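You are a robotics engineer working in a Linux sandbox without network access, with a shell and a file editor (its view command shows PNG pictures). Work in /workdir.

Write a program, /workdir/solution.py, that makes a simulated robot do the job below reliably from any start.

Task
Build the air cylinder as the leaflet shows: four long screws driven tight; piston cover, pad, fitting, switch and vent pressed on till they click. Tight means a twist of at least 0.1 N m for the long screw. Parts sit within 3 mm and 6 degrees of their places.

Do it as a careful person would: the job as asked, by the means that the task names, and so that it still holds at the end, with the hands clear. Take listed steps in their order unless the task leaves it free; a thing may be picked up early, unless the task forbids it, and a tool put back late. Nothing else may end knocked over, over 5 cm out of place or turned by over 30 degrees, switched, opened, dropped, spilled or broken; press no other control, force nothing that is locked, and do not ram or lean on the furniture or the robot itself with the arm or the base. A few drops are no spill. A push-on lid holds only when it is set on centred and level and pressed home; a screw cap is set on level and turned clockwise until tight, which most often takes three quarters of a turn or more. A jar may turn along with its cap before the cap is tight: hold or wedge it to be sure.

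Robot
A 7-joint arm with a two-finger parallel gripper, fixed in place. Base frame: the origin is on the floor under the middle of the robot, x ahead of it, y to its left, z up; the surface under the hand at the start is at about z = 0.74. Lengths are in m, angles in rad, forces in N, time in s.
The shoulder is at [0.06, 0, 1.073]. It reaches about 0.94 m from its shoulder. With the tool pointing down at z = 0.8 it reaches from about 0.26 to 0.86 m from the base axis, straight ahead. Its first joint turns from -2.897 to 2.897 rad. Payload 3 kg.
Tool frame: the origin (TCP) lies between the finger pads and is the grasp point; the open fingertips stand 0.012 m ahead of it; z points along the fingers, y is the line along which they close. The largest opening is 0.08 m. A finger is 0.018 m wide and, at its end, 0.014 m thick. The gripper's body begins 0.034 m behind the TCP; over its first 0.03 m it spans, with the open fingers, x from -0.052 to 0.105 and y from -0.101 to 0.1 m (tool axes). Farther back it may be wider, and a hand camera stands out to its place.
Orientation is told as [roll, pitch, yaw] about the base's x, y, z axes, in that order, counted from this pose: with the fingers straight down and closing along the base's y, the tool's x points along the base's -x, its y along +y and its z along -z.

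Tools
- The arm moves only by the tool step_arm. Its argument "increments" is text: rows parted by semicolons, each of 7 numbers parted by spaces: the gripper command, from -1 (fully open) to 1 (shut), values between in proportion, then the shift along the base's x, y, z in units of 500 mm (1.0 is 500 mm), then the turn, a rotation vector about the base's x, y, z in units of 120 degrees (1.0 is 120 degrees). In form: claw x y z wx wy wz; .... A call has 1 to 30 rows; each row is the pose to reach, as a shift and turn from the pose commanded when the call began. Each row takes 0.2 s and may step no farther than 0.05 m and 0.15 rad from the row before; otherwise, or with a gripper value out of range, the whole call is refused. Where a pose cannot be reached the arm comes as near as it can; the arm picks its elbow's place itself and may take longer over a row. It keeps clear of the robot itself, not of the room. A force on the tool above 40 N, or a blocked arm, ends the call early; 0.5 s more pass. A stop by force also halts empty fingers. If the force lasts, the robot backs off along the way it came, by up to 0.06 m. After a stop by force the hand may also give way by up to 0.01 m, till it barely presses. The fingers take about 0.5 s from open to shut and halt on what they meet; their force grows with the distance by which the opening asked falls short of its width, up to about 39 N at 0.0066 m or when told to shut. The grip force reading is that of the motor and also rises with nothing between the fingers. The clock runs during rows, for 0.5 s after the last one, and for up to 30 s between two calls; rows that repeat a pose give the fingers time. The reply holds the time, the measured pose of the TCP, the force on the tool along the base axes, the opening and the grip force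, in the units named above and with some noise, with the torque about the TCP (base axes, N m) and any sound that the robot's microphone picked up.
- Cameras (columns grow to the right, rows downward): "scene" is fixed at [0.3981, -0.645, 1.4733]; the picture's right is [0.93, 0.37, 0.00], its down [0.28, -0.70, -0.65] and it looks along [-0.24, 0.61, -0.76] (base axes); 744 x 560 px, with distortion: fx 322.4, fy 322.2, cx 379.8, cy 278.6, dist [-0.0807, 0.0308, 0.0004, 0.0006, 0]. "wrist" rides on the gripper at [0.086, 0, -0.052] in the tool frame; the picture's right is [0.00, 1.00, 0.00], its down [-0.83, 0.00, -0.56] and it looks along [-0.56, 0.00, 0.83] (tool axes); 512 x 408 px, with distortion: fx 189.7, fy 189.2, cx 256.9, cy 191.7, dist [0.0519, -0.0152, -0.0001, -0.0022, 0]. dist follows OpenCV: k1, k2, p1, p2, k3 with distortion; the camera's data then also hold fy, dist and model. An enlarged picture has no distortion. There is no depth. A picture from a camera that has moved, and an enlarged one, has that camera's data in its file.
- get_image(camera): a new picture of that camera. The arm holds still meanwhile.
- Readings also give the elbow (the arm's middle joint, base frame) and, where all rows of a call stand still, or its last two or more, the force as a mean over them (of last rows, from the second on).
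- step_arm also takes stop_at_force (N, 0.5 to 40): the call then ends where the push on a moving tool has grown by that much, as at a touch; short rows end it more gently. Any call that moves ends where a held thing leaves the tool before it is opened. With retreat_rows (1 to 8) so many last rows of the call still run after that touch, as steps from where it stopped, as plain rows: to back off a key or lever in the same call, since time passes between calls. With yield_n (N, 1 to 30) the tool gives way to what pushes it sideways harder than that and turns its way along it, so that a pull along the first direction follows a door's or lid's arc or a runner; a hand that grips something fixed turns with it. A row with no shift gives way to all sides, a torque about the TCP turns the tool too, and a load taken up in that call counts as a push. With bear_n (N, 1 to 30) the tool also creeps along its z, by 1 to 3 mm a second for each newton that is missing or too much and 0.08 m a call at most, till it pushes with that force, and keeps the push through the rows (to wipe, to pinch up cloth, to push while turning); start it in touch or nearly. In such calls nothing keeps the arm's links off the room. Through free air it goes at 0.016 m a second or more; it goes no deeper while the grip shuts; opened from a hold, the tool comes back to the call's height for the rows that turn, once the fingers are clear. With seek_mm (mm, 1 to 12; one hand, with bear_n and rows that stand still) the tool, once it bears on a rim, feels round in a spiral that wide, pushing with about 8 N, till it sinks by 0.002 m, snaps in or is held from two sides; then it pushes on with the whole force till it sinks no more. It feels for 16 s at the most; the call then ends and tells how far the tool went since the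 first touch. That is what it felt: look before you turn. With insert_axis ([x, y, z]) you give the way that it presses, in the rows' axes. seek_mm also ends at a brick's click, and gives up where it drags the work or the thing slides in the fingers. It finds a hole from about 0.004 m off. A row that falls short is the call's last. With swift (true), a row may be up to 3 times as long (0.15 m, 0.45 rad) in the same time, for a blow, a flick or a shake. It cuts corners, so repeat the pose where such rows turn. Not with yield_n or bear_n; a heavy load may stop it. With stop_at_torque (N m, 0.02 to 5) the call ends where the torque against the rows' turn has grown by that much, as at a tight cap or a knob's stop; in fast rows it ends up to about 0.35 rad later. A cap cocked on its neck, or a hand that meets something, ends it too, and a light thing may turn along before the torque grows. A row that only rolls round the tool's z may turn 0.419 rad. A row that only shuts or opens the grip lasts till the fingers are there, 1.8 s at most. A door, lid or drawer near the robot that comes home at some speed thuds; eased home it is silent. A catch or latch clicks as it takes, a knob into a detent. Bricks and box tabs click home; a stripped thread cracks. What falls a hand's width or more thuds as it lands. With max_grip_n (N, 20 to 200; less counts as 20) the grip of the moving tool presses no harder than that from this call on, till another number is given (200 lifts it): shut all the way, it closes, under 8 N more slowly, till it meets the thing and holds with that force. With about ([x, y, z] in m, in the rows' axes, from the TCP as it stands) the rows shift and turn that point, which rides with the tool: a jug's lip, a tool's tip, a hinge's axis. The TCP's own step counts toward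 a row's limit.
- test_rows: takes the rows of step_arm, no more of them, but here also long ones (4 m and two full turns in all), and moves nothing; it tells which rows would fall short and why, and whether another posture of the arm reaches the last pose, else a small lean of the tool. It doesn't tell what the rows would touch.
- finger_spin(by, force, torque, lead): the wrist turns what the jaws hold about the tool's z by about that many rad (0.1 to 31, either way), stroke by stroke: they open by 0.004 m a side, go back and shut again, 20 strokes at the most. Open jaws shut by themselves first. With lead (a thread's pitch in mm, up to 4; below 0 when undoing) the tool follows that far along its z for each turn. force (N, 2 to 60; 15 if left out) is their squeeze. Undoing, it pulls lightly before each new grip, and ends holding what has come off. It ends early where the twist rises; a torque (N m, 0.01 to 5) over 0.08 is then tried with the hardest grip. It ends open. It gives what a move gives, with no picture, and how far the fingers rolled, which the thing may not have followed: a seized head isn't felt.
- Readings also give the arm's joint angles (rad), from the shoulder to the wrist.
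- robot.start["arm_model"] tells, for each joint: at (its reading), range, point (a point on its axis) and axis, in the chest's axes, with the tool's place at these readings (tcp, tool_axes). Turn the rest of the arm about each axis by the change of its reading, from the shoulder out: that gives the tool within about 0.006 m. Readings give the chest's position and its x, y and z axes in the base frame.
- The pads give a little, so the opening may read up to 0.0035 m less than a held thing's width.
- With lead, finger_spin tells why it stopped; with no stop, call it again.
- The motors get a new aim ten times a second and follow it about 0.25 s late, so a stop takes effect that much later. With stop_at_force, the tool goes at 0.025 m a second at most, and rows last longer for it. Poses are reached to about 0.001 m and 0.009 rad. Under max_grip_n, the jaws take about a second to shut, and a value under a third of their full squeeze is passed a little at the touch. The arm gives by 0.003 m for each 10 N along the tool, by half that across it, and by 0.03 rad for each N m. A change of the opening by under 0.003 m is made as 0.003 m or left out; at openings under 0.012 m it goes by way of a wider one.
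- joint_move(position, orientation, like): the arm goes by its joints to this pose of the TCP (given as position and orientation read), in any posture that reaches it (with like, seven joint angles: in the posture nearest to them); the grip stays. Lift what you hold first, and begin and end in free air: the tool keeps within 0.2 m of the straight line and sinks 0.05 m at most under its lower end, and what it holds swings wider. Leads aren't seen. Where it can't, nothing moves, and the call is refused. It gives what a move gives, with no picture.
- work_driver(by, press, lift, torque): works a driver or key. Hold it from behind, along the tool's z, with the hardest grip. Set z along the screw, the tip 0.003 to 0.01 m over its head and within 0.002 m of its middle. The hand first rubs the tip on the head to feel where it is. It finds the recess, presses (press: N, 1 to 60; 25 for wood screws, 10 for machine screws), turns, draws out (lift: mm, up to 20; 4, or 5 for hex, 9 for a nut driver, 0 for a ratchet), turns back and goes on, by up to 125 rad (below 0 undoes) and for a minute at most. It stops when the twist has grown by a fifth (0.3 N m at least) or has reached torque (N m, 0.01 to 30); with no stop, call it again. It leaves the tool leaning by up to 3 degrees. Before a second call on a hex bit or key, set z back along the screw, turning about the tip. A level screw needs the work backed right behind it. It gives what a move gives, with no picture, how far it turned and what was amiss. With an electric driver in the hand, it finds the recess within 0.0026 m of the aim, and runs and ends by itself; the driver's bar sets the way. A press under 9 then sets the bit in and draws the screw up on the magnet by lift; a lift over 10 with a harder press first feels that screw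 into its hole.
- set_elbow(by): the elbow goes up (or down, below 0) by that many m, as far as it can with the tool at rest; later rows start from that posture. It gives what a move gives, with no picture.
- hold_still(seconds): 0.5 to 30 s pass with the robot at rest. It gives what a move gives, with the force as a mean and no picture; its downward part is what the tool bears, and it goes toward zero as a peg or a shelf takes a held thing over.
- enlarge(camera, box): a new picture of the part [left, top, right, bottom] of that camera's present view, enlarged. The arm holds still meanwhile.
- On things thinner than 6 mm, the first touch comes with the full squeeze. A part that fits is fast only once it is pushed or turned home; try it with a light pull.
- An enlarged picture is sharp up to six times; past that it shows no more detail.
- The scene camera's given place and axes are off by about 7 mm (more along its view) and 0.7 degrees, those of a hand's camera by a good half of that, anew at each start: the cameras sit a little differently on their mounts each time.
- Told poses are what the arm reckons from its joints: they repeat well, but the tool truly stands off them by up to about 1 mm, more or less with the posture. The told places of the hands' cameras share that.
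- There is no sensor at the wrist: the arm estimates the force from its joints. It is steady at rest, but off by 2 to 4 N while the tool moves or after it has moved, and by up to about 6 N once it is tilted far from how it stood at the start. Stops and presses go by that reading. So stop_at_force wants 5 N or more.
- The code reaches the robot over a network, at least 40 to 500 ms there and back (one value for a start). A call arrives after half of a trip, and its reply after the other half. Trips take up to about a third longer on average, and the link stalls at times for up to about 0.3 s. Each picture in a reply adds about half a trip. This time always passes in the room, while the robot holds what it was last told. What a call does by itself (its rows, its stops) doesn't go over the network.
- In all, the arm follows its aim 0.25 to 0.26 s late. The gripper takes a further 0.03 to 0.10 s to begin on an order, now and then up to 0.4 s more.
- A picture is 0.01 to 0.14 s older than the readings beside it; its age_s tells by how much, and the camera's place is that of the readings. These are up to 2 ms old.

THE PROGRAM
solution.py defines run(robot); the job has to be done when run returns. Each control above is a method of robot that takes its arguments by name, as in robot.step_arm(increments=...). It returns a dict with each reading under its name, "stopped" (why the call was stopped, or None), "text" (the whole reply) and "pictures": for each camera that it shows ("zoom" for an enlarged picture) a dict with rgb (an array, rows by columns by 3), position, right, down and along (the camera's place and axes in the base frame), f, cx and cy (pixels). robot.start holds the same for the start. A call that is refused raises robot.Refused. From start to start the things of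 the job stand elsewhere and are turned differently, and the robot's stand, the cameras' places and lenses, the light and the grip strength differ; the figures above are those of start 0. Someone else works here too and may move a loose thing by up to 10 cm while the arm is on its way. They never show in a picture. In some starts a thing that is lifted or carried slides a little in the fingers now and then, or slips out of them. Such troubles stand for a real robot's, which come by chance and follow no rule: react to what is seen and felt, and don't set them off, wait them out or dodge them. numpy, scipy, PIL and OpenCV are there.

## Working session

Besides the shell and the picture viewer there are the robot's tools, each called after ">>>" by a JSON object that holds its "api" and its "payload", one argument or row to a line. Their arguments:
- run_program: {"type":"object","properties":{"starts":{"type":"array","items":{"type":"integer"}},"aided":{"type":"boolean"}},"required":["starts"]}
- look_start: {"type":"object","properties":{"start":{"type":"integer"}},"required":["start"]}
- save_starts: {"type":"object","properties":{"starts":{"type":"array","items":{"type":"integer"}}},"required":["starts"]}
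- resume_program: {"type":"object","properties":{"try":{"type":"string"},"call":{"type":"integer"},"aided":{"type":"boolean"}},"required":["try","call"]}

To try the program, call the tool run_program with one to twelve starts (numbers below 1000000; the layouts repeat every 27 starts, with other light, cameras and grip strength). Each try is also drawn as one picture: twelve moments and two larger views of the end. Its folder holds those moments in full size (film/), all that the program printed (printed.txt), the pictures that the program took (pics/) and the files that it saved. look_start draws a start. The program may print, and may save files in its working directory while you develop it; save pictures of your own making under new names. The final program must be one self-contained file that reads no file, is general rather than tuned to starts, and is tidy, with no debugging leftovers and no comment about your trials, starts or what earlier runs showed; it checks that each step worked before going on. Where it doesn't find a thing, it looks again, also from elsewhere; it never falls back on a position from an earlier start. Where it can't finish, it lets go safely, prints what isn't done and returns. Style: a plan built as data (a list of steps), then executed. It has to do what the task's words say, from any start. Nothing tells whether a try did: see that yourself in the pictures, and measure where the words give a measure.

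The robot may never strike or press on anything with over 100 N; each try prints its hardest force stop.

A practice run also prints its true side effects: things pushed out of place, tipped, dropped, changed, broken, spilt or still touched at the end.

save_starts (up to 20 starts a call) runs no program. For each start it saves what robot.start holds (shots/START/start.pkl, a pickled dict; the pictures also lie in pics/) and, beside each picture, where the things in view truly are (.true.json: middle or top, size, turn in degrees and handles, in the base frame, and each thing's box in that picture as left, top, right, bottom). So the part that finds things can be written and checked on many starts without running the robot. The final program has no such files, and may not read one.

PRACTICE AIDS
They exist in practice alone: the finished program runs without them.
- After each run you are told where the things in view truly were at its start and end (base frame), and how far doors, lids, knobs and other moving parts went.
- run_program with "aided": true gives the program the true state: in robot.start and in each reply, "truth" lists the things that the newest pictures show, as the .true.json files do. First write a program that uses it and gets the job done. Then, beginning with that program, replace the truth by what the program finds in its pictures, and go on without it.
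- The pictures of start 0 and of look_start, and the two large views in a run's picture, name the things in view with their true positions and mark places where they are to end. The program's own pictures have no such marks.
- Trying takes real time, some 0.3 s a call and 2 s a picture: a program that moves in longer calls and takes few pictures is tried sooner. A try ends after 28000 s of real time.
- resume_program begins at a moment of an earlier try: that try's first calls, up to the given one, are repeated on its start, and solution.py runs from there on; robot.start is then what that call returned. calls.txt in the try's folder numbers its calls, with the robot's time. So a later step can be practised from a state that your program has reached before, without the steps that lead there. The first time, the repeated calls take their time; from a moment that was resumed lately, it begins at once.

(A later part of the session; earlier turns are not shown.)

>>> {"api": "run_program", "payload": {
  "starts": [267,268,269,270,271,272,273,274,275,276,277,278]
}}

```text
start 267: the program ran to its end; ended at 931 s after 555 calls; force stops 0; side effects: none; picture: runs/044_start267/film.png
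truly, at the start (base frame, m): piston rod middle [0.112, 0.529, 0.818], turned 97.0 degrees; piston seal middle [0.139, 0.602, 0.744], turned 85.0 degrees; magnet ring middle [-0.002, 0.667, 0.744], turned -158.0 degrees; piston seal middle [0.534, 0.492, 0.744], turned 134.0 degrees; return spring middle [0.294, 0.814, 0.76], turned 16.0 degrees; bumper ring middle [0.381, 0.573, 0.744], turned -60.0 degrees; barrel gasket middle [0.244, 0.429, 0.758], turned -44.0 degrees; cylinder barrel middle [0.519, 0.122, 0.79], turned 15.0 degrees; front cap middle [0.59, 0.356, 0.752], turned -35.0 degrees; rod bush middle [0.39, 0.271, 0.751], turned -16.0 degrees; wiper ring middle [0.736, 0.097, 0.744], turned -73.0 degrees; piston cover middle [0.222, 0.558, 0.744], turned -11.0 degrees; stopper pad middle [0.742, 0.02, 0.751], turned 39.0 degrees; air fitting middle [0.118, 0.74, 0.748], turned -90.0 degrees; vent filter middle [0.312, 0.325, 0.748], turned 157.0 degrees; piston switch middle [0.281, 0.621, 0.775], turned -43.0 degrees
truly, at the end (base frame, m): piston rod middle [0.4, 0.427, 0.852], turned 56.0 degrees; barrel gasket middle [0.4, 0.427, 0.776], turned -66.0 degrees; cylinder barrel middle [0.399, 0.428, 0.828], turned 45.0 degrees; front cap middle [0.411, 0.438, 0.884], turned -45.0 degrees; rod bush middle [0.4, 0.427, 0.89], turned -101.0 degrees; wiper ring middle [0.4, 0.427, 0.905], turned -48.0 degrees; stopper pad middle [0.4, 0.427, 0.93], turned 65.0 degrees; air fitting middle [0.436, 0.391, 0.781], turned 75.0 degrees; vent filter middle [0.432, 0.46, 0.906], turned 16.0 degrees; piston switch middle [0.364, 0.463, 0.787], turned -45.0 degrees; long screw middle [0.429, 0.428, 0.833], turned -109.0 degrees; long screw middle [0.4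, 0.398, 0.833], turned -36.0 degrees; long screw middle [0.4, 0.457, 0.833], turned -19.0 degrees; long screw middle [0.37, 0.428, 0.833], turned -89.0 degrees; leaflet middle [0.553, 0.706, 0.873], turned -39.0 degrees; gasket rest middle [0.244, 0.429, 0.748], turned -44.0 degrees
While trying to move aside the parts that would be hard to get at: things about the front cap are not where they were.
While trying to move aside the parts that would be hard to get at: things about the front cap are not where they were.
While trying to move aside the parts that would be hard to get at: things about the front cap are not where they were.
While trying to move aside the parts that would be hard to get at: things about the front cap are not where they were.
While trying to put the fitting in its place: there is no clear way for the arm.
While trying to put the pad in its place: the pad has gone astray.
real 2813 s {'joint_move': [73.0, 451.0], 'enlarge': [144.0, 263.0], 'step_arm': [338.0, 1730.0]} cpu 217

start 268: the program ran to its end; ended at 790 s after 513 calls; force stops 1, the hardest at 40 N; side effects: none; picture: runs/044_start268/film.png
truly, at the start (base frame, m): piston rod middle [0.399, 0.532, 0.818], turned 46.0 degrees; piston seal middle [0.151, 0.704, 0.744], turned 82.0 degrees; magnet ring middle [0.064, 0.621, 0.744], turned 152.0 degrees; piston seal middle [0.42, 0.762, 0.744], turned 36.0 degrees; return spring middle [0.178, 0.575, 0.76], turned 50.0 degrees; bumper ring middle [0.136, 0.628, 0.744], turned 140.0 degrees; barrel gasket middle [0.278, 0.455, 0.758], turned -19.0 degrees; cylinder barrel middle [0.342, 0.375, 0.79], turned 2.0 degrees; front cap middle [0.436, 0.342, 0.755], turned -56.0 degrees; rod bush middle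 [0.699, 0.038, 0.751], turned 15.0 degrees; wiper ring middle [0.576, 0.215, 0.744], turned 141.0 degrees; piston cover middle [0.199, 0.497, 0.744], turned 52.0 degrees; stopper pad middle [0.611, 0.342, 0.751], turned 135.0 degrees; air fitting middle [0.228, 0.636, 0.748], turned -39.0 degrees; vent filter middle [0.115, 0.55, 0.748], turned 16.0 degrees; piston switch middle [0.337, 0.648, 0.775], turned -45.0 degrees
truly, at the end (base frame, m): piston rod middle [0.471, 0.428, 0.852], turned 35.0 degrees; cylinder barrel middle [0.47, 0.428, 0.828], turned -6.0 degrees; front cap middle [0.481, 0.439, 0.884], turned -45.0 degrees; rod bush middle [0.471, 0.428, 0.89], turned 14.0 degrees; wiper ring middle [0.471, 0.428, 0.905], turned -136.0 degrees; stopper pad middle [0.471, 0.428, 0.93], turned -107.0 degrees; air fitting middle [0.507, 0.391, 0.781], turned -74.0 degrees; vent filter middle [0.503, 0.46, 0.906], turned -1.0 degrees; piston switch middle [0.435, 0.463, 0.787], turned -45.0 degrees; long screw middle [0.441, 0.428, 0.833], turned -99.0 degrees; long screw middle [0.47, 0.457, 0.833], turned -31.0 degrees; long screw middle [0.47, 0.398, 0.833], turned -26.0 degrees; long screw middle [0.5, 0.428, 0.833], turned -84.0 degrees; leaflet middle [0.69, 0.605, 0.873], turned -44.0 degrees; electric cross screwdriver middle [0.766, 0.284, 0.899], turned -62.0 degrees; cap rest middle [0.534, 0.258, 0.746], turned -45.0 degrees
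real 2317 s {'joint_move': [67.0, 375.0], 'enlarge': [131.0, 247.0], 'step_arm': [315.0, 1413.0]} cpu 129

start 269: the program ran to its end; ended at 815 s after 490 calls; force stops 1, the hardest at 40 N; side effects: none; picture: runs/044_start269/film.png
truly, at the start (base frame, m): piston rod middle [0.202, 0.729, 0.753], turned -17.0 degrees; piston seal middle [0.104, 0.456, 0.744], turned 7.0 degrees; magnet ring middle [-0.313, 0.487, 0.744], turned -63.0 degrees; piston seal middle [0.003, 0.732, 0.744], turned -13.0 degrees; return spring middle [0.049, 0.612, 0.76], turned -113.0 degrees; bumper ring middle [-0.317, 0.658, 0.744], turned 62.0 degrees; barrel gasket middle [0.019, 0.495, 0.758], turned 13.0 degrees; cylinder barrel middle [0.157, 0.747, 0.79], turned -163.0 degrees; front cap middle [0.236, 0.492, 0.755], turned -2.0 degrees; rod bush middle [0.373, 0.616, 0.751], turned 173.0 degrees; wiper ring middle [0.413, 0.432, 0.744], turned -158.0 degrees; piston cover middle [-0.113, 0.47, 0.744], turned -88.0 degrees; stopper pad middle [0.548, 0.478, 0.751], turned -145.0 degrees; air fitting middle [-0.203, 0.518, 0.748], turned 1.0 degrees; vent filter middle [-0.236, 0.609, 0.748], turned -10.0 degrees; piston switch middle [-0.025, 0.64, 0.775], turned 0.0 degrees
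truly, at the end (base frame, m): piston rod middle [0.202, 0.729, 0.753], turned -17.0 degrees; piston seal middle [0.104, 0.456, 0.744], turned 7.0 degrees; magnet ring middle [-0.313, 0.487, 0.744], turned -63.0 degrees; piston seal middle [0.003, 0.732, 0.744], turned -13.0 degrees; return spring middle [0.049, 0.612, 0.76], turned -113.0 degrees; bumper ring middle [-0.317, 0.658, 0.744], turned 62.0 degrees; barrel gasket middle [0.136, 0.59, 0.776], turned -4.0 degrees; cylinder barrel middle [-0.345, 0.572, 0.79], turned -111.0 degrees; front cap middle [0.29, 0.661, 0.755], turned 89.0 degrees; rod bush middle [0.373, 0.616, 0.751], turned 173.0 degrees; wiper ring middle [0.413, 0.432, 0.744], turned -158.0 degrees; piston cover middle [-0.113, 0.47, 0.744], turned -88.0 degrees; stopper pad middle [0.548, 0.478, 0.751], turned -145.0 degrees; air fitting middle [-0.203, 0.518, 0.748], turned 1.0 degrees; vent filter middle [-0.236, 0.609, 0.748], turned -10.0 degrees; piston switch middle [-0.025, 0.64, 0.775], turned 0.0 degrees
While trying to put the gasket in its place: things about the gasket are not where they were.
While trying to put the gasket in its place: the gasket is not to be made out in the fingers.
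While trying to put the gasket in its place: things about the gasket are not where they were.
While trying to put the gasket in its place: the gasket is not to be made out in the fingers.
While trying to put the gasket in its place: the gasket is stuck above its seat.
While trying to put the gasket in its place: things about the gasket are not where they were.
While trying to put the gasket in its place: things about the front cap are not where they were.
While trying to put the gasket in its place: things about the gasket are not where they were.
While trying to put the gasket in its place: things about the gasket are not where they were.
While trying to put the gasket in its place: things about the gasket are not where they were.
While trying to put the gasket in its place: things about the gasket are not where they were.
While trying to put the gasket in its place: the fingers did not close on the gasket as they should.
While trying to put the gasket in its place: things about the gasket are not where they were.
While trying to put the gasket in its place: the fingers did not close on the gasket as they should.
EXC Traceback (most recent call last):
  File "solution.py", line 2703, in run
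    job.do(step)
    ~~~~~~^^^^^^
  File "solution.py", line 2617, in do
    raise DeadEnd(f"could not {step}")
<run_path>.DeadEnd: could not put the gasket in its place

real 1900 s {'joint_move': [186.0, 767.0], 'enlarge': [201.0, 387.0], 'step_arm': [103.0, 313.0]} cpu 243

start 270: the program ran to its end; ended at 895 s after 539 calls; force stops 0; side effects: none; picture: runs/044_start270/film.png
truly, at the start (base frame, m): piston rod middle [0.409, 0.489, 0.818], turned -143.0 degrees; piston seal middle [0.687, 0.413, 0.744], turned -152.0 degrees; magnet ring middle [0.313, 0.529, 0.744], turned 25.0 degrees; piston seal middle [0.456, 0.416, 0.744], turned 70.0 degrees; return spring middle [0.333, 0.467, 0.76], turned -177.0 degrees; bumper ring middle [0.62, 0.429, 0.744], turned -141.0 degrees; barrel gasket middle [0.378, 0.333, 0.758], turned -56.0 degrees; cylinder barrel middle [0.711, -0.038, 0.79], turned -29.0 degrees; front cap middle [0.503, 0.265, 0.755], turned -61.0 degrees; rod bush middle [0.626, 0.155, 0.751], turned -103.0 degrees; wiper ring middle [0.717, 0.045, 0.744], turned 130.0 degrees; piston cover middle [0.431, 0.674, 0.744], turned 36.0 degrees; stopper pad middle [0.902, -0.092, 0.751], turned -88.0 degrees; air fitting middle [0.218, 0.532, 0.748], turned 149.0 degrees; vent filter middle [0.697, 0.308, 0.748], turned 112.0 degrees; piston switch middle [0.537, 0.465, 0.775], turned -48.0 degrees
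truly, at the end (base frame, m): barrel gasket middle [0.612, 0.286, 0.776], turned -72.0 degrees; cylinder barrel middle [0.611, 0.286, 0.828], turned 5.0 degrees; front cap middle [0.622, 0.297, 0.884], turned -45.0 degrees; rod bush middle [0.612, 0.286, 0.89], turned -14.0 degrees; wiper ring middle [0.612, 0.286, 0.905], turned 111.0 degrees; stopper pad middle [0.612, 0.287, 0.93], turned 97.0 degrees; air fitting middle [0.648, 0.25, 0.781], turned -133.0 degrees; vent filter middle [0.644, 0.319, 0.906], turned 106.0 degrees; piston switch middle [0.576, 0.322, 0.787], turned 135.0 degrees; long screw middle [0.612, 0.316, 0.833], turned -73.0 degrees; long screw middle [0.582, 0.286, 0.833], turned 149.0 degrees; long screw middle [0.612, 0.257, 0.833], turned 0.0 degrees; long screw middle [0.641, 0.286, 0.833], turned -89.0 degrees; electric cross screwdriver middle [0.85, 0.192, 0.899], turned -50.0 degrees; way bar (green end pushed in: it drives in; red: o middle [0.845, 0.188, 0.849], slid to 0.005 (shut -0.005, open 0.005); leaflet middle [0.832, 0.486, 0.873], turned -50.0 degrees
truly, parts that move: way bar (green end pushed in: it drives in; red: o slides from -5 (shut) to 5 (open) mm: 5 at the start, 5 to 5 on the way, 5 at the end
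While trying to move aside the parts that would be hard to get at: the vent has gone astray.
real 2651 s {'joint_move': [71.0, 422.0], 'enlarge': [135.0, 287.0], 'step_arm': [333.0, 1610.0]} cpu 156

start 271: the program ran to its end; ended at 810 s after 509 calls; force stops 0; side effects: none; picture: runs/044_start271/film.png
truly, at the start (base frame, m): piston rod middle [0.098, 0.759, 0.818], turned 143.0 degrees; piston seal middle [0.236, 0.459, 0.744], turned -65.0 degrees; magnet ring middle [0.436, 0.679, 0.744], turned -134.0 degrees; piston seal middle [-0.005, 0.74, 0.744], turned -111.0 degrees; return spring middle [0.159, 0.681, 0.76], turned 139.0 degrees; bumper ring middle [0.084, 0.669, 0.744], turned 0.0 degrees; barrel gasket middle [0.226, 0.575, 0.758], turned -71.0 degrees; cylinder barrel middle [0.553, 0.519, 0.79], turned -112.0 degrees; front cap middle [0.318, 0.407, 0.752], turned -35.0 degrees; rod bush middle [0.645, 0.203, 0.751], turned 38.0 degrees; wiper ring middle [0.366, 0.279, 0.744], turned -173.0 degrees; piston cover middle [0.151, 0.615, 0.744], turned 62.0 degrees; stopper pad middle [0.548, 0.225, 0.751], turned 2.0 degrees; air fitting middle [0.455, 0.591, 0.748], turned 136.0 degrees; vent filter middle [0.324, 0.594, 0.748], turned 127.0 degrees; piston switch middle [0.274, 0.709, 0.775], turned -75.0 degrees
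truly, at the end (base frame, m): piston rod middle [0.4, 0.499, 0.852], turned 116.0 degrees; cylinder barrel middle [0.399, 0.499, 0.828], turned -97.0 degrees; front cap middle [0.411, 0.509, 0.884], turned -45.0 degrees; rod bush middle [0.4, 0.499, 0.89], turned 35.0 degrees; wiper ring middle [0.4, 0.499, 0.905], turned -155.0 degrees; stopper pad middle [0.4, 0.499, 0.93], turned 37.0 degrees; air fitting middle [0.436, 0.462, 0.781], turned -120.0 degrees; vent filter middle [0.432, 0.531, 0.906], turned 2.0 degrees; piston switch middle [0.364, 0.534, 0.787], turned -45.0 degrees; long screw middle [0.429, 0.498, 0.833], turned -120.0 degrees; long screw middle [0.4, 0.469, 0.833], turned -41.0 degrees; long screw middle [0.4, 0.528, 0.833], turned -52.0 degrees; long screw middle [0.37, 0.498, 0.833], turned -76.0 degrees; leaflet middle [0.561, 0.761, 0.873], turned -45.0 degrees; electric cross screwdriver middle [0.726, 0.435, 0.899], turned -16.0 degrees; screw block middle [0.584, 0.376, 0.769], turned -46.0 degrees
While trying to put the spring in its place: things about the spring are not where they were.
While trying to put the front cap in its place: things about the front cap are not where they were.
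real 2478 s {'joint_move': [70.0, 392.0], 'enlarge': [133.0, 252.0], 'step_arm': [306.0, 1517.0]} cpu 146

start 272: the program ran to its end; ended at 1107 s after 610 calls; force stops 0; side effects: none; picture: runs/044_start272/film.png
truly, at the start (base frame, m): piston rod middle [0.214, 0.53, 0.753], turned 119.0 degrees; piston seal middle [0.417, 0.365, 0.744], turned -125.0 degrees; magnet ring middle [0.198, 0.614, 0.744], turned 63.0 degrees; piston seal middle [0.521, 0.524, 0.744], turned 136.0 degrees; return spring middle [0.323, 0.717, 0.76], turned -81.0 degrees; bumper ring middle [0.263, 0.442, 0.744], turned 12.0 degrees; barrel gasket middle [0.355, 0.414, 0.758], turned -47.0 degrees; cylinder barrel middle [0.482, 0.244, 0.79], turned 93.0 degrees; front cap middle [0.607, 0.084, 0.752], turned 136.0 degrees; rod bush middle [0.615, 0.439, 0.751], turned -30.0 degrees; wiper ring middle [0.811, -0.045, 0.744], turned 118.0 degrees; piston cover middle [0.139, 0.511, 0.744], turned -136.0 degrees; stopper pad middle [0.715, 0.307, 0.751], turned 137.0 degrees; air fitting middle [0.305, 0.524, 0.748], turned -39.0 degrees; vent filter middle [0.541, 0.648, 0.748], turned -15.0 degrees; piston switch middle [0.42, 0.526, 0.775], turned -42.0 degrees
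truly, at the end (base frame, m): barrel gasket middle [0.541, 0.357, 0.776], turned -71.0 degrees; cylinder barrel middle [0.541, 0.357, 0.828], turned 93.0 degrees; front cap middle [0.552, 0.368, 0.884], turned -45.0 degrees; rod bush middle [0.541, 0.357, 0.89], turned -32.0 degrees; wiper ring middle [0.541, 0.357, 0.905], turned 90.0 degrees; stopper pad middle [0.541, 0.357, 0.93], turned -174.0 degrees; air fitting middle [0.578, 0.32, 0.781], turned 74.0 degrees; vent filter middle [0.574, 0.389, 0.906], turned 163.0 degrees; piston switch middle [0.506, 0.392, 0.787], turned 135.0 degrees; long screw middle [0.511, 0.357, 0.833], turned -80.0 degrees; long screw middle [0.541, 0.327, 0.833], turned -62.0 degrees; long screw middle [0.571, 0.357, 0.833], turned -103.0 degrees; long screw middle [0.541, 0.387, 0.833], turned -141.0 degrees; electric cross screwdriver middle [0.79, 0.196, 0.899], turned -46.0 degrees; way bar (green end pushed in: it drives in; red: o middle [0.787, 0.192, 0.848], slid to 0.005 (shut -0.005, open 0.005); leaflet middle [0.684, 0.648, 0.873], turned -55.0 degrees
truly, parts that move: way bar (green end pushed in: it drives in; red: o slides from -5 (shut) to 5 (open) mm: 5 at the start, 5 to 5 on the way, 5 at the end
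While trying to put the fitting in its place: the fitting has gone astray.
While trying to put the bush in its place: the bush has gone astray.
real 3109 s {'joint_move': [87.0, 568.0], 'enlarge': [147.0, 303.0], 'step_arm': [376.0, 1820.0]} cpu 283

start 273: the program ran to its end; ended at 949 s after 600 calls; force stops 0; side effects: none; picture: runs/044_start273/film.png
truly, at the start (base frame, m): piston rod middle [0.748, 0.532, 0.754], turned -82.0 degrees; piston seal middle [0.627, 0.514, 0.744], turned -2.0 degrees; magnet ring middle [0.531, 0.14, 0.744], turned 76.0 degrees; piston seal middle [0.598, 0.341, 0.744], turned -105.0 degrees; return spring middle [0.531, 0.293, 0.76], turned -104.0 degrees; bumper ring middle [0.411, 0.35, 0.744], turned 113.0 degrees; barrel gasket middle [0.469, 0.231, 0.758], turned -56.0 degrees; cylinder barrel middle [0.614, 0.045, 0.79], turned -176.0 degrees; front cap middle [0.735, -0.075, 0.753], turned -148.0 degrees; rod bush middle [0.932, -0.165, 0.751], turned -6.0 degrees; piston cover middle [0.308, 0.321, 0.744], turned -21.0 degrees; stopper pad middle [0.837, -0.202, 0.751], turned 142.0 degrees; air fitting middle [0.274, 0.499, 0.748], turned -143.0 degrees; vent filter middle [0.36, 0.477, 0.748], turned -91.0 degrees; piston switch middle [0.499, 0.361, 0.775], turned -55.0 degrees; long screw middle [0.792, -0.01, 0.815], turned -44.0 degrees
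truly, at the end (base frame, m): cylinder barrel middle [0.647, 0.18, 0.828], turned -159.0 degrees; front cap middle [0.658, 0.191, 0.884], turned -45.0 degrees; rod bush middle [0.647, 0.18, 0.89], turned 99.0 degrees; wiper ring middle [0.647, 0.18, 0.905], turned 27.0 degrees; stopper pad middle [0.647, 0.18, 0.93], turned 155.0 degrees; air fitting middle [0.684, 0.144, 0.781], turned 75.0 degrees; vent filter middle [0.68, 0.212, 0.906], turned 89.0 degrees; piston switch middle [0.612, 0.216, 0.787], turned 135.0 degrees; long screw middle [0.647, 0.21, 0.833], turned -38.0 degrees; long screw middle [0.617, 0.18, 0.833], turned -109.0 degrees; long screw middle [0.647, 0.151, 0.833], turned -51.0 degrees; long screw middle [0.677, 0.18, 0.833], turned -121.0 degrees; electric cross screwdriver middle [0.914, 0.014, 0.899], turned -44.0 degrees; leaflet middle [0.917, 0.346, 0.873], turned -43.0 degrees; cap rest middle [0.711, 0.011, 0.746], turned -45.0 degrees; gasket rest middle [0.469, 0.231, 0.748], turned -56.0 degrees
real 2737 s {'joint_move': [87.0, 441.0], 'enlarge': [154.0, 293.0], 'step_arm': [357.0, 1704.0]} cpu 157

start 274: the program ran to its end; ended at 819 s after 537 calls; force stops 0; side effects: none; picture: runs/044_start274/film.png
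truly, at the start (base frame, m): piston rod middle [0.427, 0.562, 0.818], turned 165.0 degrees; piston seal middle [0.6, 0.322, 0.744], turned 70.0 degrees; magnet ring middle [0.231, 0.431, 0.744], turned -41.0 degrees; piston seal middle [0.327, 0.818, 0.744], turned 50.0 degrees; return spring middle [0.067, 0.602, 0.76], turned -47.0 degrees; bumper ring middle [0.35, 0.72, 0.744], turned 15.0 degrees; barrel gasket middle [0.338, 0.429, 0.758], turned -22.0 degrees; cylinder barrel middle [0.642, 0.386, 0.79], turned 56.0 degrees; front cap middle [0.485, 0.201, 0.753], turned 88.0 degrees; rod bush middle [0.672, -0.024, 0.751], turned 115.0 degrees; wiper ring middle [0.719, 0.3, 0.744], turned 67.0 degrees; piston cover middle [0.362, 0.628, 0.744], turned 48.0 degrees; stopper pad middle [0.577, 0.051, 0.751], turned -125.0 degrees; air fitting middle [0.521, 0.455, 0.748], turned 3.0 degrees; vent filter middle [0.188, 0.537, 0.748], turned 11.0 degrees; piston switch middle [0.301, 0.524, 0.775], turned -53.0 degrees
truly, at the end (base frame, m): barrel gasket middle [0.47, 0.357, 0.776], turned -34.0 degrees; cylinder barrel middle [0.47, 0.356, 0.828], turned 70.0 degrees; front cap middle [0.481, 0.368, 0.884], turned -45.0 degrees; rod bush middle [0.47, 0.357, 0.89], turned 117.0 degrees; wiper ring middle [0.47, 0.357, 0.905], turned 76.0 degrees; stopper pad middle [0.47, 0.357, 0.93], turned -89.0 degrees; air fitting middle [0.507, 0.32, 0.781], turned -120.0 degrees; vent filter middle [0.503, 0.389, 0.906], turned 102.0 degrees; piston switch middle [0.435, 0.392, 0.787], turned -45.0 degrees; long screw middle [0.5, 0.357, 0.833], turned -122.0 degrees; long screw middle [0.47, 0.327, 0.833], turned -129.0 degrees; long screw middle [0.47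, 0.387, 0.833], turned 15.0 degrees; long screw middle [0.441, 0.357, 0.833], turned -59.0 degrees; electric cross screwdriver middle [0.663, 0.239, 0.899], turned -46.0 degrees; way bar (green end pushed in: it drives in; red: o middle [0.658, 0.235, 0.849], slid to 0.005 (shut -0.005, open 0.005); electric cross screwdriver shaft middle [0.661, 0.238, 0.795], turned to -9083.2 degrees (shut 0.0, open 360.0)
truly, parts that move: way bar (green end pushed in: it drives in; red: o slides from -5 (shut) to 5 (open) mm: 5 at the start, 5 to 5 on the way, 5 at the end; electric cross screwdriver shaft turns from 0 (shut) to 360 (open) degrees: -9083.2 at the start, -9083.2 to -9083.2 on the way, -9083.2 at the end
real 2414 s {'joint_move': [69.0, 376.0], 'enlarge': [133.0, 251.0], 'step_arm': [335.0, 1507.0]} cpu 136

start 275: the program ran to its end; ended at 1010 s after 605 calls; force stops 1, the hardest at 40 N; side effects: none; picture: runs/044_start275/film.png
truly, at the start (base frame, m): piston rod middle [0.357, 0.463, 0.753], turned -104.0 degrees; piston seal middle [0.299, 0.421, 0.744], turned -166.0 degrees; magnet ring middle [0.462, 0.361, 0.744], turned 5.0 degrees; piston seal middle [0.242, 0.495, 0.744], turned -114.0 degrees; return spring middle [0.218, 0.601, 0.76], turned 139.0 degrees; bumper ring middle [0.431, 0.09, 0.744], turned 55.0 degrees; barrel gasket middle [0.392, 0.297, 0.758], turned -9.0 degrees; cylinder barrel middle [0.672, 0.265, 0.79], turned 19.0 degrees; front cap middle [0.627, 0.108, 0.758], turned -123.0 degrees; rod bush middle [0.471, 0.133, 0.751], turned -117.0 degrees; wiper ring middle [0.686, 0.161, 0.744], turned 109.0 degrees; piston cover middle [0.205, 0.351, 0.744], turned -132.0 degrees; stopper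 pad middle [0.935, -0.126, 0.751], turned 80.0 degrees; air fitting middle [0.335, 0.6, 0.748], turned -26.0 degrees; vent filter middle [0.191, 0.436, 0.748], turned 109.0 degrees; piston switch middle [0.501, 0.438, 0.775], turned -44.0 degrees
truly, at the end (base frame, m): piston rod middle [0.541, 0.215, 0.852], turned -27.0 degrees; barrel gasket middle [0.541, 0.215, 0.776], turned -21.0 degrees; cylinder barrel middle [0.541, 0.216, 0.828], turned 21.0 degrees; front cap middle [0.552, 0.226, 0.884], turned -45.0 degrees; rod bush middle [0.541, 0.215, 0.89], turned -91.0 degrees; wiper ring middle [0.541, 0.215, 0.905], turned 136.0 degrees; stopper pad middle [0.541, 0.215, 0.93], turned 139.0 degrees; air fitting middle [0.578, 0.179, 0.781], turned -102.0 degrees; vent filter middle [0.574, 0.248, 0.906], turned 9.0 degrees; piston switch middle [0.506, 0.251, 0.787], turned -43.0 degrees; long screw middle [0.541, 0.245, 0.833], turned 5.0 degrees; long screw middle [0.511, 0.216, 0.833], turned -64.0 degrees; long screw middle [0.541, 0.186, 0.833], turned -1.0 degrees; long screw middle [0.571, 0.216, 0.833], turned -58.0 degrees; leaflet middle [0.676, 0.479, 0.873], turned -46.0 degrees; gasket rest middle [0.392, 0.297, 0.748], turned -9.0 degrees
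real 2906 s {'joint_move': [70.0, 435.0], 'enlarge': [145.0, 305.0], 'step_arm': [390.0, 1914.0]} cpu 150

start 276: the program ran to its end; ended at 873 s after 510 calls; force stops 0; side effects: none; picture: runs/044_start276/film.png
truly, at the start (base frame, m): piston rod middle [0.134, 0.591, 0.818], turned -13.0 degrees; piston seal middle [-0.142, 0.647, 0.744], turned 77.0 degrees; magnet ring middle [0.05, 0.455, 0.744], turned -89.0 degrees; piston seal middle [0.308, 0.42, 0.744], turned 21.0 degrees; return spring middle [0.081, 0.554, 0.76], turned 17.0 degrees; bumper ring middle [-0.13, 0.583, 0.744], turned -134.0 degrees; barrel gasket middle [0.158, 0.476, 0.758], turned -26.0 degrees; cylinder barrel middle [0.357, 0.731, 0.79], turned -130.0 degrees; front cap middle [0.426, 0.458, 0.754], turned 26.0 degrees; rod bush middle [0.711, 0.464, 0.751], turned -63.0 degrees; wiper ring middle [0.603, 0.486, 0.744], turned 76.0 degrees; piston cover middle [0.19, 0.698, 0.744], turned 141.0 degrees; stopper pad middle [0.549, 0.463, 0.751], turned -175.0 degrees; air fitting middle [0.034, 0.48, 0.748], turned 32.0 degrees; vent filter middle [-0.043, 0.577, 0.748], turned 17.0 degrees; piston switch middle [0.103, 0.665, 0.775], turned -2.0 degrees
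truly, at the end (base frame, m): barrel gasket middle [0.28, 0.585, 0.776], turned -30.0 degrees; cylinder barrel middle [0.28, 0.585, 0.828], turned -123.0 degrees; front cap middle [0.28, 0.6, 0.884], turned 0.0 degrees; rod bush middle [0.28, 0.585, 0.89], turned -55.0 degrees; stopper pad middle [0.28, 0.585, 0.93], turned -174.0 degrees; air fitting middle [0.332, 0.585, 0.781], turned -29.0 degrees; vent filter middle [0.28, 0.631, 0.906], turned 152.0 degrees; piston switch middle [0.23, 0.585, 0.787], turned 180.0 degrees; long screw middle [0.259, 0.606, 0.833], turned 10.0 degrees; long screw middle [0.259, 0.564, 0.833], turned -57.0 degrees; long screw middle [0.301, 0.564, 0.833], turned 5.0 degrees; long screw middle [0.301, 0.606, 0.833], turned -50.0 degrees; electric cross screwdriver middle [0.548, 0.715, 0.899], turned -6.0 degrees; way bar (green end pushed in: it drives in; red: o middle [0.548, 0.709, 0.849], slid to 0.005 (shut -0.005, open 0.005); leaflet middle [0.285, 0.91, 0.873], turned 0.0 degrees; gasket rest middle [0.158, 0.476, 0.748], turned -26.0 degrees
truly, parts that move: way bar (green end pushed in: it drives in; red: o slides from -5 (shut) to 5 (open) mm: 5 at the start, 5 to 5 on the way, 5 at the end
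While trying to put the rod in its place: the rod has gone astray.
real 2656 s {'joint_move': [67.0, 408.0], 'enlarge': [130.0, 287.0], 'step_arm': [313.0, 1713.0]} cpu 133

start 277: the program ran to its end; ended at 831 s after 507 calls; force stops 0; side effects: none; picture: runs/044_start277/film.png
truly, at the start (base frame, m): piston rod middle [0.577, 0.189, 0.818], turned 105.0 degrees; piston seal middle [0.599, -0.022, 0.744], turned -167.0 degrees; magnet ring middle [0.52, -0.217, 0.744], turned 9.0 degrees; piston seal middle [0.863, 0.259, 0.744], turned -128.0 degrees; return spring middle [0.788, 0.17, 0.76], turned 109.0 degrees; bumper ring middle [0.572, 0.088, 0.744], turned 107.0 degrees; barrel gasket middle [0.516, -0.005, 0.758], turned -75.0 degrees; cylinder barrel middle [0.596, -0.637, 0.79], turned -92.0 degrees; front cap middle [0.641, -0.312, 0.756], turned 156.0 degrees; rod bush middle [0.484, -0.637, 0.751], turned -90.0 degrees; wiper ring middle [0.773, -0.294, 0.744], turned 6.0 degrees; piston cover middle [0.521, 0.259, 0.744], turned -77.0 degrees; stopper pad middle [0.507, -0.469, 0.751], turned 46.0 degrees; air fitting middle [0.539, -0.095, 0.748], turned 127.0 degrees; vent filter middle [0.643, -0.031, 0.748], turned -5.0 degrees; piston switch middle [0.699, -0.006, 0.775], turned -92.0 degrees
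truly, at the end (base frame, m): piston rod middle [0.635, -0.18, 0.852], turned 70.0 degrees; cylinder barrel middle [0.635, -0.18, 0.828], turned -20.0 degrees; front cap middle [0.65, -0.18, 0.884], turned -90.0 degrees; rod bush middle [0.635, -0.18, 0.89], turned -42.0 degrees; wiper ring middle [0.635, -0.18, 0.905], turned 106.0 degrees; stopper pad middle [0.635, -0.18, 0.93], turned 32.0 degrees; air fitting middle [0.635, -0.232, 0.781], turned -134.0 degrees; vent filter middle [0.681, -0.18, 0.906], turned -60.0 degrees; piston switch middle [0.635, -0.13, 0.787], turned 90.0 degrees; long screw middle [0.614, -0.159, 0.833], turned -141.0 degrees; long screw middle [0.656, -0.159, 0.833], turned -62.0 degrees; long screw middle [0.614, -0.201, 0.833], turned -83.0 degrees; long screw middle [0.656, -0.201, 0.833], turned -124.0 degrees; leaflet middle [0.922, -0.053, 0.873], turned -91.0 degrees; electric cross screwdriver middle [0.803, -0.479, 0.899], turned -89.0 degrees; cap rest middle [0.558, -0.345, 0.746], turned -90.0 degrees
While trying to put the piston cover in its place: things about the piston cover are not where they were.
real 2475 s {'joint_move': [67.0, 419.0], 'enlarge': [128.0, 283.0], 'step_arm': [312.0, 1508.0]} cpu 117

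start 278: the program ran to its end; ended at 404 s after 286 calls; force stops 0; side effects: none; picture: runs/044_start278/film.png
truly, at the start (base frame, m): piston rod middle [0.455, 0.576, 0.818], turned -148.0 degrees; piston seal middle [0.391, 0.544, 0.744], turned -60.0 degrees; magnet ring middle [0.069, 0.686, 0.744], turned -33.0 degrees; piston seal middle [0.162, 0.571, 0.744], turned -178.0 degrees; return spring middle [0.068, 0.793, 0.76], turned 65.0 degrees; bumper ring middle [0.207, 0.629, 0.744], turned -108.0 degrees; barrel gasket middle [0.301, 0.507, 0.758], turned -47.0 degrees; cylinder barrel middle [0.543, 0.53, 0.79], turned -48.0 degrees; front cap middle [0.393, 0.345, 0.752], turned 172.0 degrees; rod bush middle [0.538, 0.146, 0.751], turned -37.0 degrees; wiper ring middle [0.589, 0.445, 0.744], turned -60.0 degrees; piston cover middle [0.123, 0.724, 0.744], turned -75.0 degrees; stopper pad middle [0.731, 0.01, 0.751], turned 69.0 degrees; air fitting middle [0.246, 0.591, 0.748], turned -126.0 degrees; vent filter middle [0.192, 0.551, 0.748], turned -99.0 degrees; piston switch middle [0.364, 0.633, 0.775], turned -55.0 degrees
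truly, at the end (base frame, m): piston rod middle [0.47, 0.428, 0.852], turned -159.0 degrees; piston seal middle [0.47, 0.428, 0.809], turned 31.0 degrees; piston seal middle [0.47, 0.428, 0.793], turned 72.0 degrees; return spring middle [0.47, 0.427, 0.841], turned 21.0 degrees; bumper ring middle [0.47, 0.428, 0.865], turned -140.0 degrees; barrel gasket middle [0.47, 0.427, 0.776], turned -66.0 degrees; cylinder barrel middle [0.65, 0.501, 0.764], turned 35.0 degrees; front cap middle [0.393, 0.345, 0.752], turned 172.0 degrees; rod bush middle [0.538, 0.146, 0.751], turned -37.0 degrees; wiper ring middle [0.596, 0.442, 0.744], turned -52.0 degrees; piston cover middle [0.47, 0.428, 0.817], turned -110.0 degrees; stopper pad middle [0.731, 0.01, 0.751], turned 69.0 degrees; air fitting middle [0.507, 0.391, 0.781], turned -92.0 degrees; vent filter middle [0.192, 0.551, 0.748], turned -99.0 degrees; piston switch middle [0.435, 0.463, 0.787], turned -45.0 degrees; long screw middle [0.616, 0.205, 0.815], turned -55.0 degrees
While trying to put the barrel in its place: the barrel has gone astray.
While trying to put the barrel in its place: the hand cannot get at the barrel.
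While trying to put the barrel in its place: the hand cannot get at the barrel.
While trying to put the barrel in its place: the hand cannot get at the barrel.
While trying to put the barrel in its place: the hand cannot get at the barrel.
While trying to put the barrel in its place: the hand cannot get at the barrel.
While trying to put the barrel in its place: the hand cannot get at the barrel.
While trying to put the barrel in its place: the hand cannot get at the barrel.
While trying to put the barrel in its place: the hand cannot get at the barrel.
While trying to put the barrel in its place: the hand cannot get at the barrel.
While trying to put the barrel in its place: the hand cannot get at the barrel.
While trying to put the barrel in its place: the hand cannot get at the barrel.
While trying to put the barrel in its place: the hand cannot get at the barrel.
While trying to put the barrel in its place: the hand cannot get at the barrel.
EXC Traceback (most recent call last):
  File "solution.py", line 2703, in run
    job.do(step)
    ~~~~~~^^^^^^
  File "solution.py", line 2617, in do
    raise DeadEnd(f"could not {step}")
<run_path>.DeadEnd: could not put the barrel in its place

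real 1149 s {'joint_move': [62.0, 267.0], 'enlarge': [90.0, 162.0], 'step_arm': [134.0, 455.0]} cpu 99
```

```bash
cd /workdir; grep -v 'STATE' runs/044_start269/log.txt | cut -c1-170 | grep -v 'rehearsed' | head -190
```

```text
  25.4   found switch rack score=0.52 at=[-109.56 641.03 752.58]
  25.4   found driver rack score=0.39 at=[527.11 738.80 776.13]
  25.4   found cap holder score=0.35 at=[337.66 510.81 747.37]
  25.4   found leaflet score=0.34 at=[195.80 880.78 874.37]
  25.4   found screw rack score=0.33 at=[528.62 574.39 769.85]
  46.5   found gasket holder score=0.31 at=[17.63 495.16 748.12]
  46.5   found magnet score=0.51 at=[-320.03 488.29 746.17]
  46.5   found bumper score=0.46 at=[-325.97 658.52 745.98]
  46.5   found vent score=0.43 at=[-244.24 609.77 750.39]
  46.5   found spring score=0.36 at=[39.58 614.02 761.74]
  46.5   found fitting score=0.34 at=[-210.94 519.34 749.94]
  46.5   found piston cover score=0.33 at=[-120.11 471.64 745.97]
  81.0   found rod score=0.35 at=[199.29 732.26 753.38]
  81.0   found barrel score=0.31 at=[156.52 745.82 790.58]
  99.8   found seal score=0.46 at=[102.11 455.88 744.02]
  99.8   found front cap score=0.30 at=[231.83 491.83 752.88]
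 114.2   found bush score=0.36 at=[370.85 616.93 750.54]
 125.2   found wiper score=0.44 at=[410.61 433.00 744.01]
 125.2   found pad score=0.32 at=[542.72 477.80 751.85]
 131.2   found seal score=0.36 at=[0.57 730.90 745.16]
 131.2 found: fixture, switch rack, switch, driver rack, electric driver, hand driver, cap holder, leaflet, leaflet, screw rack, long screw, long screw, long screw, long 
 131.2 making room for rod 
 131.2 Transfer barrel cost=0.02 opening=62.00 tilt=0.00
 140.7   confirm rod score=0.28 shift=[1.46 0.28 0.01]
 140.7   confirm barrel score=0.28 shift=[2.55 -0.27 0.10]
 140.7   confirm seal score=0.50 shift=[4.58 1.18 -0.06]
 143.1   nearby barrel here=0.22 there=0.20 shift=[2.57 -0.68 0.24]
 143.1   confirm barrel score=0.22 shift=[2.01 -2.30 0.35] #1
 148.4 grip barrel short=0.47 opening=47.30 width=48.00
 160.2   nearby barrel here=0.14 there=0.05 shift=[-51.37 43.52 0.13]
 160.2   confirm barrel score=0.14 shift=[3.72 0.28 0.77] #2
 160.2 plan gasket cost=[0.80 0.82] fall=6.49 tilt=[10.00 10.05]
 175.8   confirm gasket score=0.38 shift=[4.16 0.63 -0.05]
 175.8   nearby spring here=0.22 there=0.38 shift=[11.99 -6.72 -1.71]
 175.8   confirm spring score=0.38 shift=[11.99 -6.72 -1.71]
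 175.8   nearby piston cover here=0.10 there=0.52 shift=[9.84 -1.32 -1.92]
 175.8   confirm piston cover score=0.52 shift=[9.84 -1.32 -1.92]
 175.8   nearby seal here=0.10 there=0.24 shift=[1.09 -12.73 -0.98]
 175.8   confirm seal score=0.24 shift=[1.09 -12.73 -0.98]
 179.3   confirm gasket score=0.11 shift=[1.25 1.06 -0.60] #3
 185.1   found gasket score=0.50 at=[14.46 494.80 757.91]
 185.1 TROUBLE things about the gasket are not where they were 
 185.1 plan gasket cost=[0.76 0.82] fall=6.50 tilt=[10.00 10.05]
 190.6   nearby switch here=0.15 there=0.26 shift=[11.16 -0.40 -2.07]
 190.6   confirm switch score=0.15 shift=[-0.22 0.08 0.00]
 190.6   confirm spring score=0.43 shift=[-2.49 1.40 0.00]
 190.6   confirm piston cover score=0.47 shift=[-0.50 -1.14 -0.00]
 190.6   confirm seal score=0.34 shift=[-1.86 -0.62 0.01]
 190.6   nearby seal here=0.15 there=0.35 shift=[-3.22 11.65 -0.10]
 190.6   confirm seal score=0.35 shift=[-3.22 11.65 -0.10]
 190.6   confirm gasket score=0.46 shift=[5.20 -1.76 -0.04]
 193.4   nearby gasket here=0.24 there=0.22 shift=[0.70 -0.07 -0.60]
 193.4   confirm gasket score=0.24 shift=[0.49 -0.07 -0.63] #4
 198.5 grip gasket short=-0.14 opening=48.10 width=50.00
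 203.7   holds fits=[0.15 0.13 0.11 0.10 0.07 0.08]
 203.7 aim support=0.15 moved=[0.11 -0.68 1.71] turned=0.56 shift=[-0.26 -0.19 0.06] #5
 203.7 TROUBLE the gasket is not to be made out in the fingers 
 214.1   nearby gasket here=0.25 there=0.22 shift=[5.83 -3.19 -1.27]
 214.1   confirm gasket score=0.25 shift=[5.46 -2.60 -1.91]
 214.1 plan gasket cost=[0.70 0.81] fall=6.50 tilt=[0.00 -0.00]
 219.3   nearby switch here=0.10 there=0.26 shift=[12.85 -4.89 -2.08]
 219.3   confirm switch score=0.26 shift=[12.85 -4.89 -2.08]
 219.3   nearby vent here=0.23 there=0.52 shift=[5.88 0.25 -2.06]
 219.3   confirm vent score=0.52 shift=[5.88 0.25 -2.06]
 219.3   confirm spring score=0.46 shift=[0.61 -2.07 0.01]
 219.3   confirm piston cover score=0.53 shift=[-0.13 0.87 0.01]
 219.3   nearby rod here=0.23 there=0.33 shift=[-2.85 -3.65 0.64]
 219.3   confirm rod score=0.23 shift=[-2.06 -0.67 -0.04]
 219.3   nearby seal here=0.27 there=0.31 shift=[4.73 2.71 -0.02]
 219.3   confirm seal score=0.27 shift=[3.70 1.88 0.01]
 219.3   nearby seal here=0.27 there=0.37 shift=[0.30 -5.30 -0.02]
 219.3   confirm seal score=0.27 shift=[0.58 -5.72 0.01]
 219.3   confirm gasket score=0.47 shift=[-2.20 4.45 0.02]
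 223.6   nearby gasket here=0.12 there=0.06 shift=[-22.31 28.50 2.91]
 223.6   confirm gasket score=0.12 shift=[1.00 0.52 -0.59] #6
 229.8   found gasket score=0.50 at=[16.48 493.66 757.83]
 229.8 TROUBLE things about the gasket are not where they were 
 229.8 plan gasket cost=[0.73 0.92] fall=6.49 tilt=[10.00 10.05]
 235.1   nearby switch here=0.19 there=0.27 shift=[-1.73 8.60 -0.03]
 235.1   confirm switch score=0.19 shift=[-1.97 -0.02 0.00]
 235.1   confirm spring score=0.47 shift=[-1.52 1.44 0.01]
 235.1   confirm piston cover score=0.50 shift=[-0.16 -0.98 0.00]
 235.1   confirm seal score=0.33 shift=[-3.89 -1.55 0.01]
 235.1   nearby seal here=0.09 there=0.08 shift=[21.64 -12.76 -0.02]
 235.1   confirm seal score=0.09 shift=[0.00 0.62 0.02] #7
 235.1   confirm gasket score=0.44 shift=[4.83 -1.16 -0.04]
 241.1   found seal score=0.53 at=[-3.02 731.48 744.02]
 247.0   nearby gasket here=0.23 there=0.21 shift=[0.51 -0.17 0.19]
 247.0   confirm gasket score=0.23 shift=[0.58 0.01 0.06] #8
 251.9 grip gasket short=0.65 opening=48.40 width=50.00
 257.2   holds fits=[0.15 0.13 0.11 0.11 0.10 0.08]
 257.2 aim support=0.15 moved=[0.74 -0.39 1.96] turned=0.44 shift=[-0.79 -0.17 0.28] #9
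 257.2 TROUBLE the gasket is not to be made out in the fingers 
 267.5   nearby gasket here=0.17 there=0.21 shift=[4.86 -4.81 -2.45]
 267.5   confirm gasket score=0.17 shift=[4.25 -4.78 -1.94]
 267.5 plan gasket cost=[0.63 0.82] fall=6.50 tilt=[0.00 0.06]
 272.3   nearby switch here=0.25 there=0.28 shift=[-1.39 4.40 0.05]
 272.3   confirm switch score=0.25 shift=[0.52 0.31 0.00]
 272.3   confirm spring score=0.45 shift=[0.77 -1.10 -0.01]
 272.3   confirm piston cover score=0.50 shift=[0.40 0.84 0.01]
 272.3   nearby rod here=0.16 there=0.29 shift=[-1.17 1.41 1.22]
 272.3   confirm rod score=0.29 shift=[-1.17 1.41 1.22]
 272.3   confirm seal score=0.29 shift=[2.85 0.77 0.01]
 272.3   confirm seal score=0.29 shift=[4.12 -3.60 0.01]
 272.3   confirm gasket score=0.48 shift=[-1.05 4.39 0.02]
 275.5   nearby gasket here=0.21 there=0.21 shift=[0.41 -0.01 0.82]
 275.5   confirm gasket score=0.21 shift=[0.31 0.24 -1.20] #10
 280.6 grip gasket short=0.02 opening=48.10 width=50.00
 286.5   holds fits=[0.20 0.18 0.16 0.11 0.10 0.11]
 286.5 aim support=0.20 moved=[1.60 -0.02 1.36] turned=0.15 shift=[0.29 -0.84 -0.79] #11
 289.5   holds fits=[0.20 0.19 0.18 0.15 0.14 0.04]
 289.5 aim support=0.20 moved=[1.43 0.05 0.54] turned=0.18 shift=[1.42 0.75 0.99] #12
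 292.3 lowered short=1.32 fall=6.50 force=[-1.10 -0.80 1.20]
 295.0 locate gasket score=0.16 off=[1.40 -0.94 10.19] lean=1.65 yaw=0.00 shift=[0.88 -1.51 -1.03] #13
 295.0 locate gasket score=0.17 off=[2.01 -0.73 7.72] lean=2.69 yaw=0.00 shift=[0.59 -1.46 -0.96] #14
 299.4    step_arm: stopped=stopped in row 8: the force on the tool changed by as much a F=[-0.20 -1.20 2.10] 
 299.4 touch height=4.83 fall=0.00 force=[-0.20 -1.20 2.10]
 303.3 locate gasket score=0.28 off=[-0.75 0.27 8.36] lean=9.07 yaw=0.00 shift=[-2.16 0.02 -0.13] #15
 303.3 locate gasket score=0.22 off=[-1.54 1.65 7.04] lean=10.66 yaw=0.00 shift=[-1.50 -1.96 -0.99] #16
 309.1    step_arm: stopped=stopped in row 9: the force on the tool changed by as much a F=[0.00 -1.70 2.10] 
 309.1 touch height=4.93 fall=0.00 force=[0.00 -1.70 2.10]
 313.0 locate gasket score=0.29 off=[-1.13 1.29 6.06] lean=7.30 yaw=0.00 shift=[-2.21 0.08 -0.05] #17
 313.0 locate gasket score=0.22 off=[-1.28 0.34 16.32] lean=10.82 yaw=0.00 shift=[-1.67 -1.87 -0.96] #18
 319.0    step_arm: stopped=stopped in row 8: the force on the tool passed its limit at  F=[-1.00 -0.40 -0.50] 
 319.0 touch height=4.93 fall=0.00 force=[-1.00 -0.40 -0.50]
 322.9 locate gasket score=0.28 off=[-0.89 1.94 3.12] lean=1.07 yaw=0.00 shift=[-2.38 -0.07 -0.13] #19
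 322.9 locate gasket score=0.22 off=[-1.61 1.51 7.10] lean=10.97 yaw=0.00 shift=[-1.71 -1.93 -1.00] #20
 322.9 TROUBLE the gasket is stuck above its seat 
 322.9 plan gasket cost=[0.65 0.77] fall=5.09 tilt=[-10.93 -0.05]
 329.1   nearby switch here=0.14 there=0.22 shift=[5.65 5.15 -0.01]
 329.1   confirm switch score=0.14 shift=[0.21 1.96 0.00] #21
 329.1   confirm spring score=0.39 shift=[1.37 5.77 -0.00]
 329.1   confirm piston cover score=0.49 shift=[0.51 -1.33 0.00]
 329.1   nearby rod here=0.17 there=0.23 shift=[4.63 -1.17 -0.89]
 329.1   confirm rod score=0.17 shift=[-0.98 -2.73 0.14]
 329.1   confirm seal score=0.51 shift=[2.86 2.03 0.01]
 329.1   nearby seal here=0.16 there=0.29 shift=[6.90 -0.55 -0.00]
 329.1   confirm seal score=0.29 shift=[6.90 -0.55 -0.00]
 329.1   nearby gasket here=0.21 there=0.06 shift=[-97.35 57.27 -27.16]
 329.1   confirm gasket score=0.21 shift=[1.32 5.37 -0.01]
 332.1   nearby gasket here=0.08 there=0.10 shift=[-86.18 -70.23 -26.25]
 332.1   confirm gasket score=0.08 shift=[0.11 2.84 -0.05] #22
 344.0 TROUBLE things about the gasket are not where they were 
 423.7 Transfer front cap cost=0.27 opening=71.60 tilt=-0.57
 428.9   confirm spring score=0.43 shift=[-1.30 -0.07 0.03]
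 428.9   confirm seal score=0.56 shift=[1.21 -2.16 0.00]
 428.9   nearby front cap here=0.24 there=0.31 shift=[5.02 1.74 2.50]
 428.9   confirm front cap score=0.24 shift=[6.55 0.08 8.87]
 428.9 TROUBLE things about the front cap are not where they were 
 517.6 Transfer front cap cost=0.03 opening=71.60 tilt=-0.40
 522.4   confirm spring score=0.46 shift=[-0.76 0.69 0.03]
 522.4   confirm seal score=0.52 shift=[-0.10 0.04 0.01]
 522.4   confirm front cap score=0.29 shift=[0.34 0.41 -0.00]
 524.8   nearby front cap here=0.25 there=0.24 shift=[-2.05 1.88 -3.68]
 524.8   confirm front cap score=0.25 shift=[-1.75 0.84 -5.43] #23
 531.7 grip front cap short=0.79 opening=58.90 width=57.60
 540.6    step_arm: stopped=stopped in row 5: the force on the tool changed by as much a F=[-0.40 0.40 -0.60] 
 542.1    step_arm: stopped=stopped in row 2: the force on the tool changed by as much a F=[0.10 0.10 -0.90] 
 544.7   confirm front cap score=0.41 shift=[-1.17 8.26 5.62]
 582.9   found gasket score=0.39 at=[134.87 589.50 778.67]
 582.9 plan gasket cost=[1.52 0.80] fall=6.38 tilt=[0.00 0.03]
 587.5   confirm switch score=0.28 shift=[1.01 1.99 0.01]
 587.5   confirm spring score=0.40 shift=[1.93 0.60 -0.02]
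 587.5   confirm rod score=0.29 shift=[0.27 -2.23 0.14]
 587.5   confirm seal score=0.46 shift=[1.07 2.28 -0.00]
 587.5   nearby bush here=0.12 there=0.23 shift=[-8.00 -2.46 -0.03]
 587.5   confirm bush score=0.23 shift=[-8.00 -2.46 -0.03]
 587.5   confirm seal score=0.35 shift=[-2.68 2.32 0.08]
 587.5   nearby front cap here=0.17 there=0.36 shift=[-1.90 -12.31 -1.76]
 587.5   confirm front cap score=0.36 shift=[-1.90 -12.31 -1.76]
 590.3   nearby gasket here=0.08 there=0.01 shift=[-20.22 71.18 -36.64]
 590.3   confirm gasket score=0.08 shift=[1.74 -1.16 -1.10] #24
 602.3   found gasket score=0.23 at=[133.19 590.96 793.66]
 602.3 TROUBLE things about the gasket are not where they were 
 602.3 plan gasket cost=[0.91 0.76] fall=5.00 tilt=[-0.00 0.07]
 607.0   confirm switch score=0.39 shift=[-0.30 -0.56 -0.01]
 607.0   confirm spring score=0.41 shift=[0.89 -1.51 0.01]
 607.0   confirm rod score=0.29 shift=[1.12 -0.02 0.06]
 607.0   nearby bush here=0.27 there=0.26 shift=[-2.87 -0.66 0.08]
 607.0   confirm bush score=0.27 shift=[-1.30 0.03 0.00]
 607.0   confirm seal score=0.41 shift=[-1.81 3.37 0.09]
 607.0   confirm front cap score=0.31 shift=[-2.21 -1.81 -0.04]
 607.0   nearby gasket here=0.23 there=0.29 shift=[-0.56 -6.82 0.03]
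 607.0   confirm gasket score=0.23 shift=[0.46 -5.21 -0.03]
 609.7   nearby gasket here=0.06 there=0.02 shift=[17.04 65.45 -51.55]
 609.7   confirm gasket score=0.06 shift=[0.87 -3.43 -1.08] #25
 621.5   found gasket score=0.23 at=[133.17 590.90 793.60]
 621.5 TROUBLE things about the gasket are not where they were 
 621.5 plan gasket cost=[0.91 0.77] fall=5.00 tilt=[-0.00 0.06]
 626.0   confirm switch score=0.35 shift=[-0.07 0.60 0.01]
```

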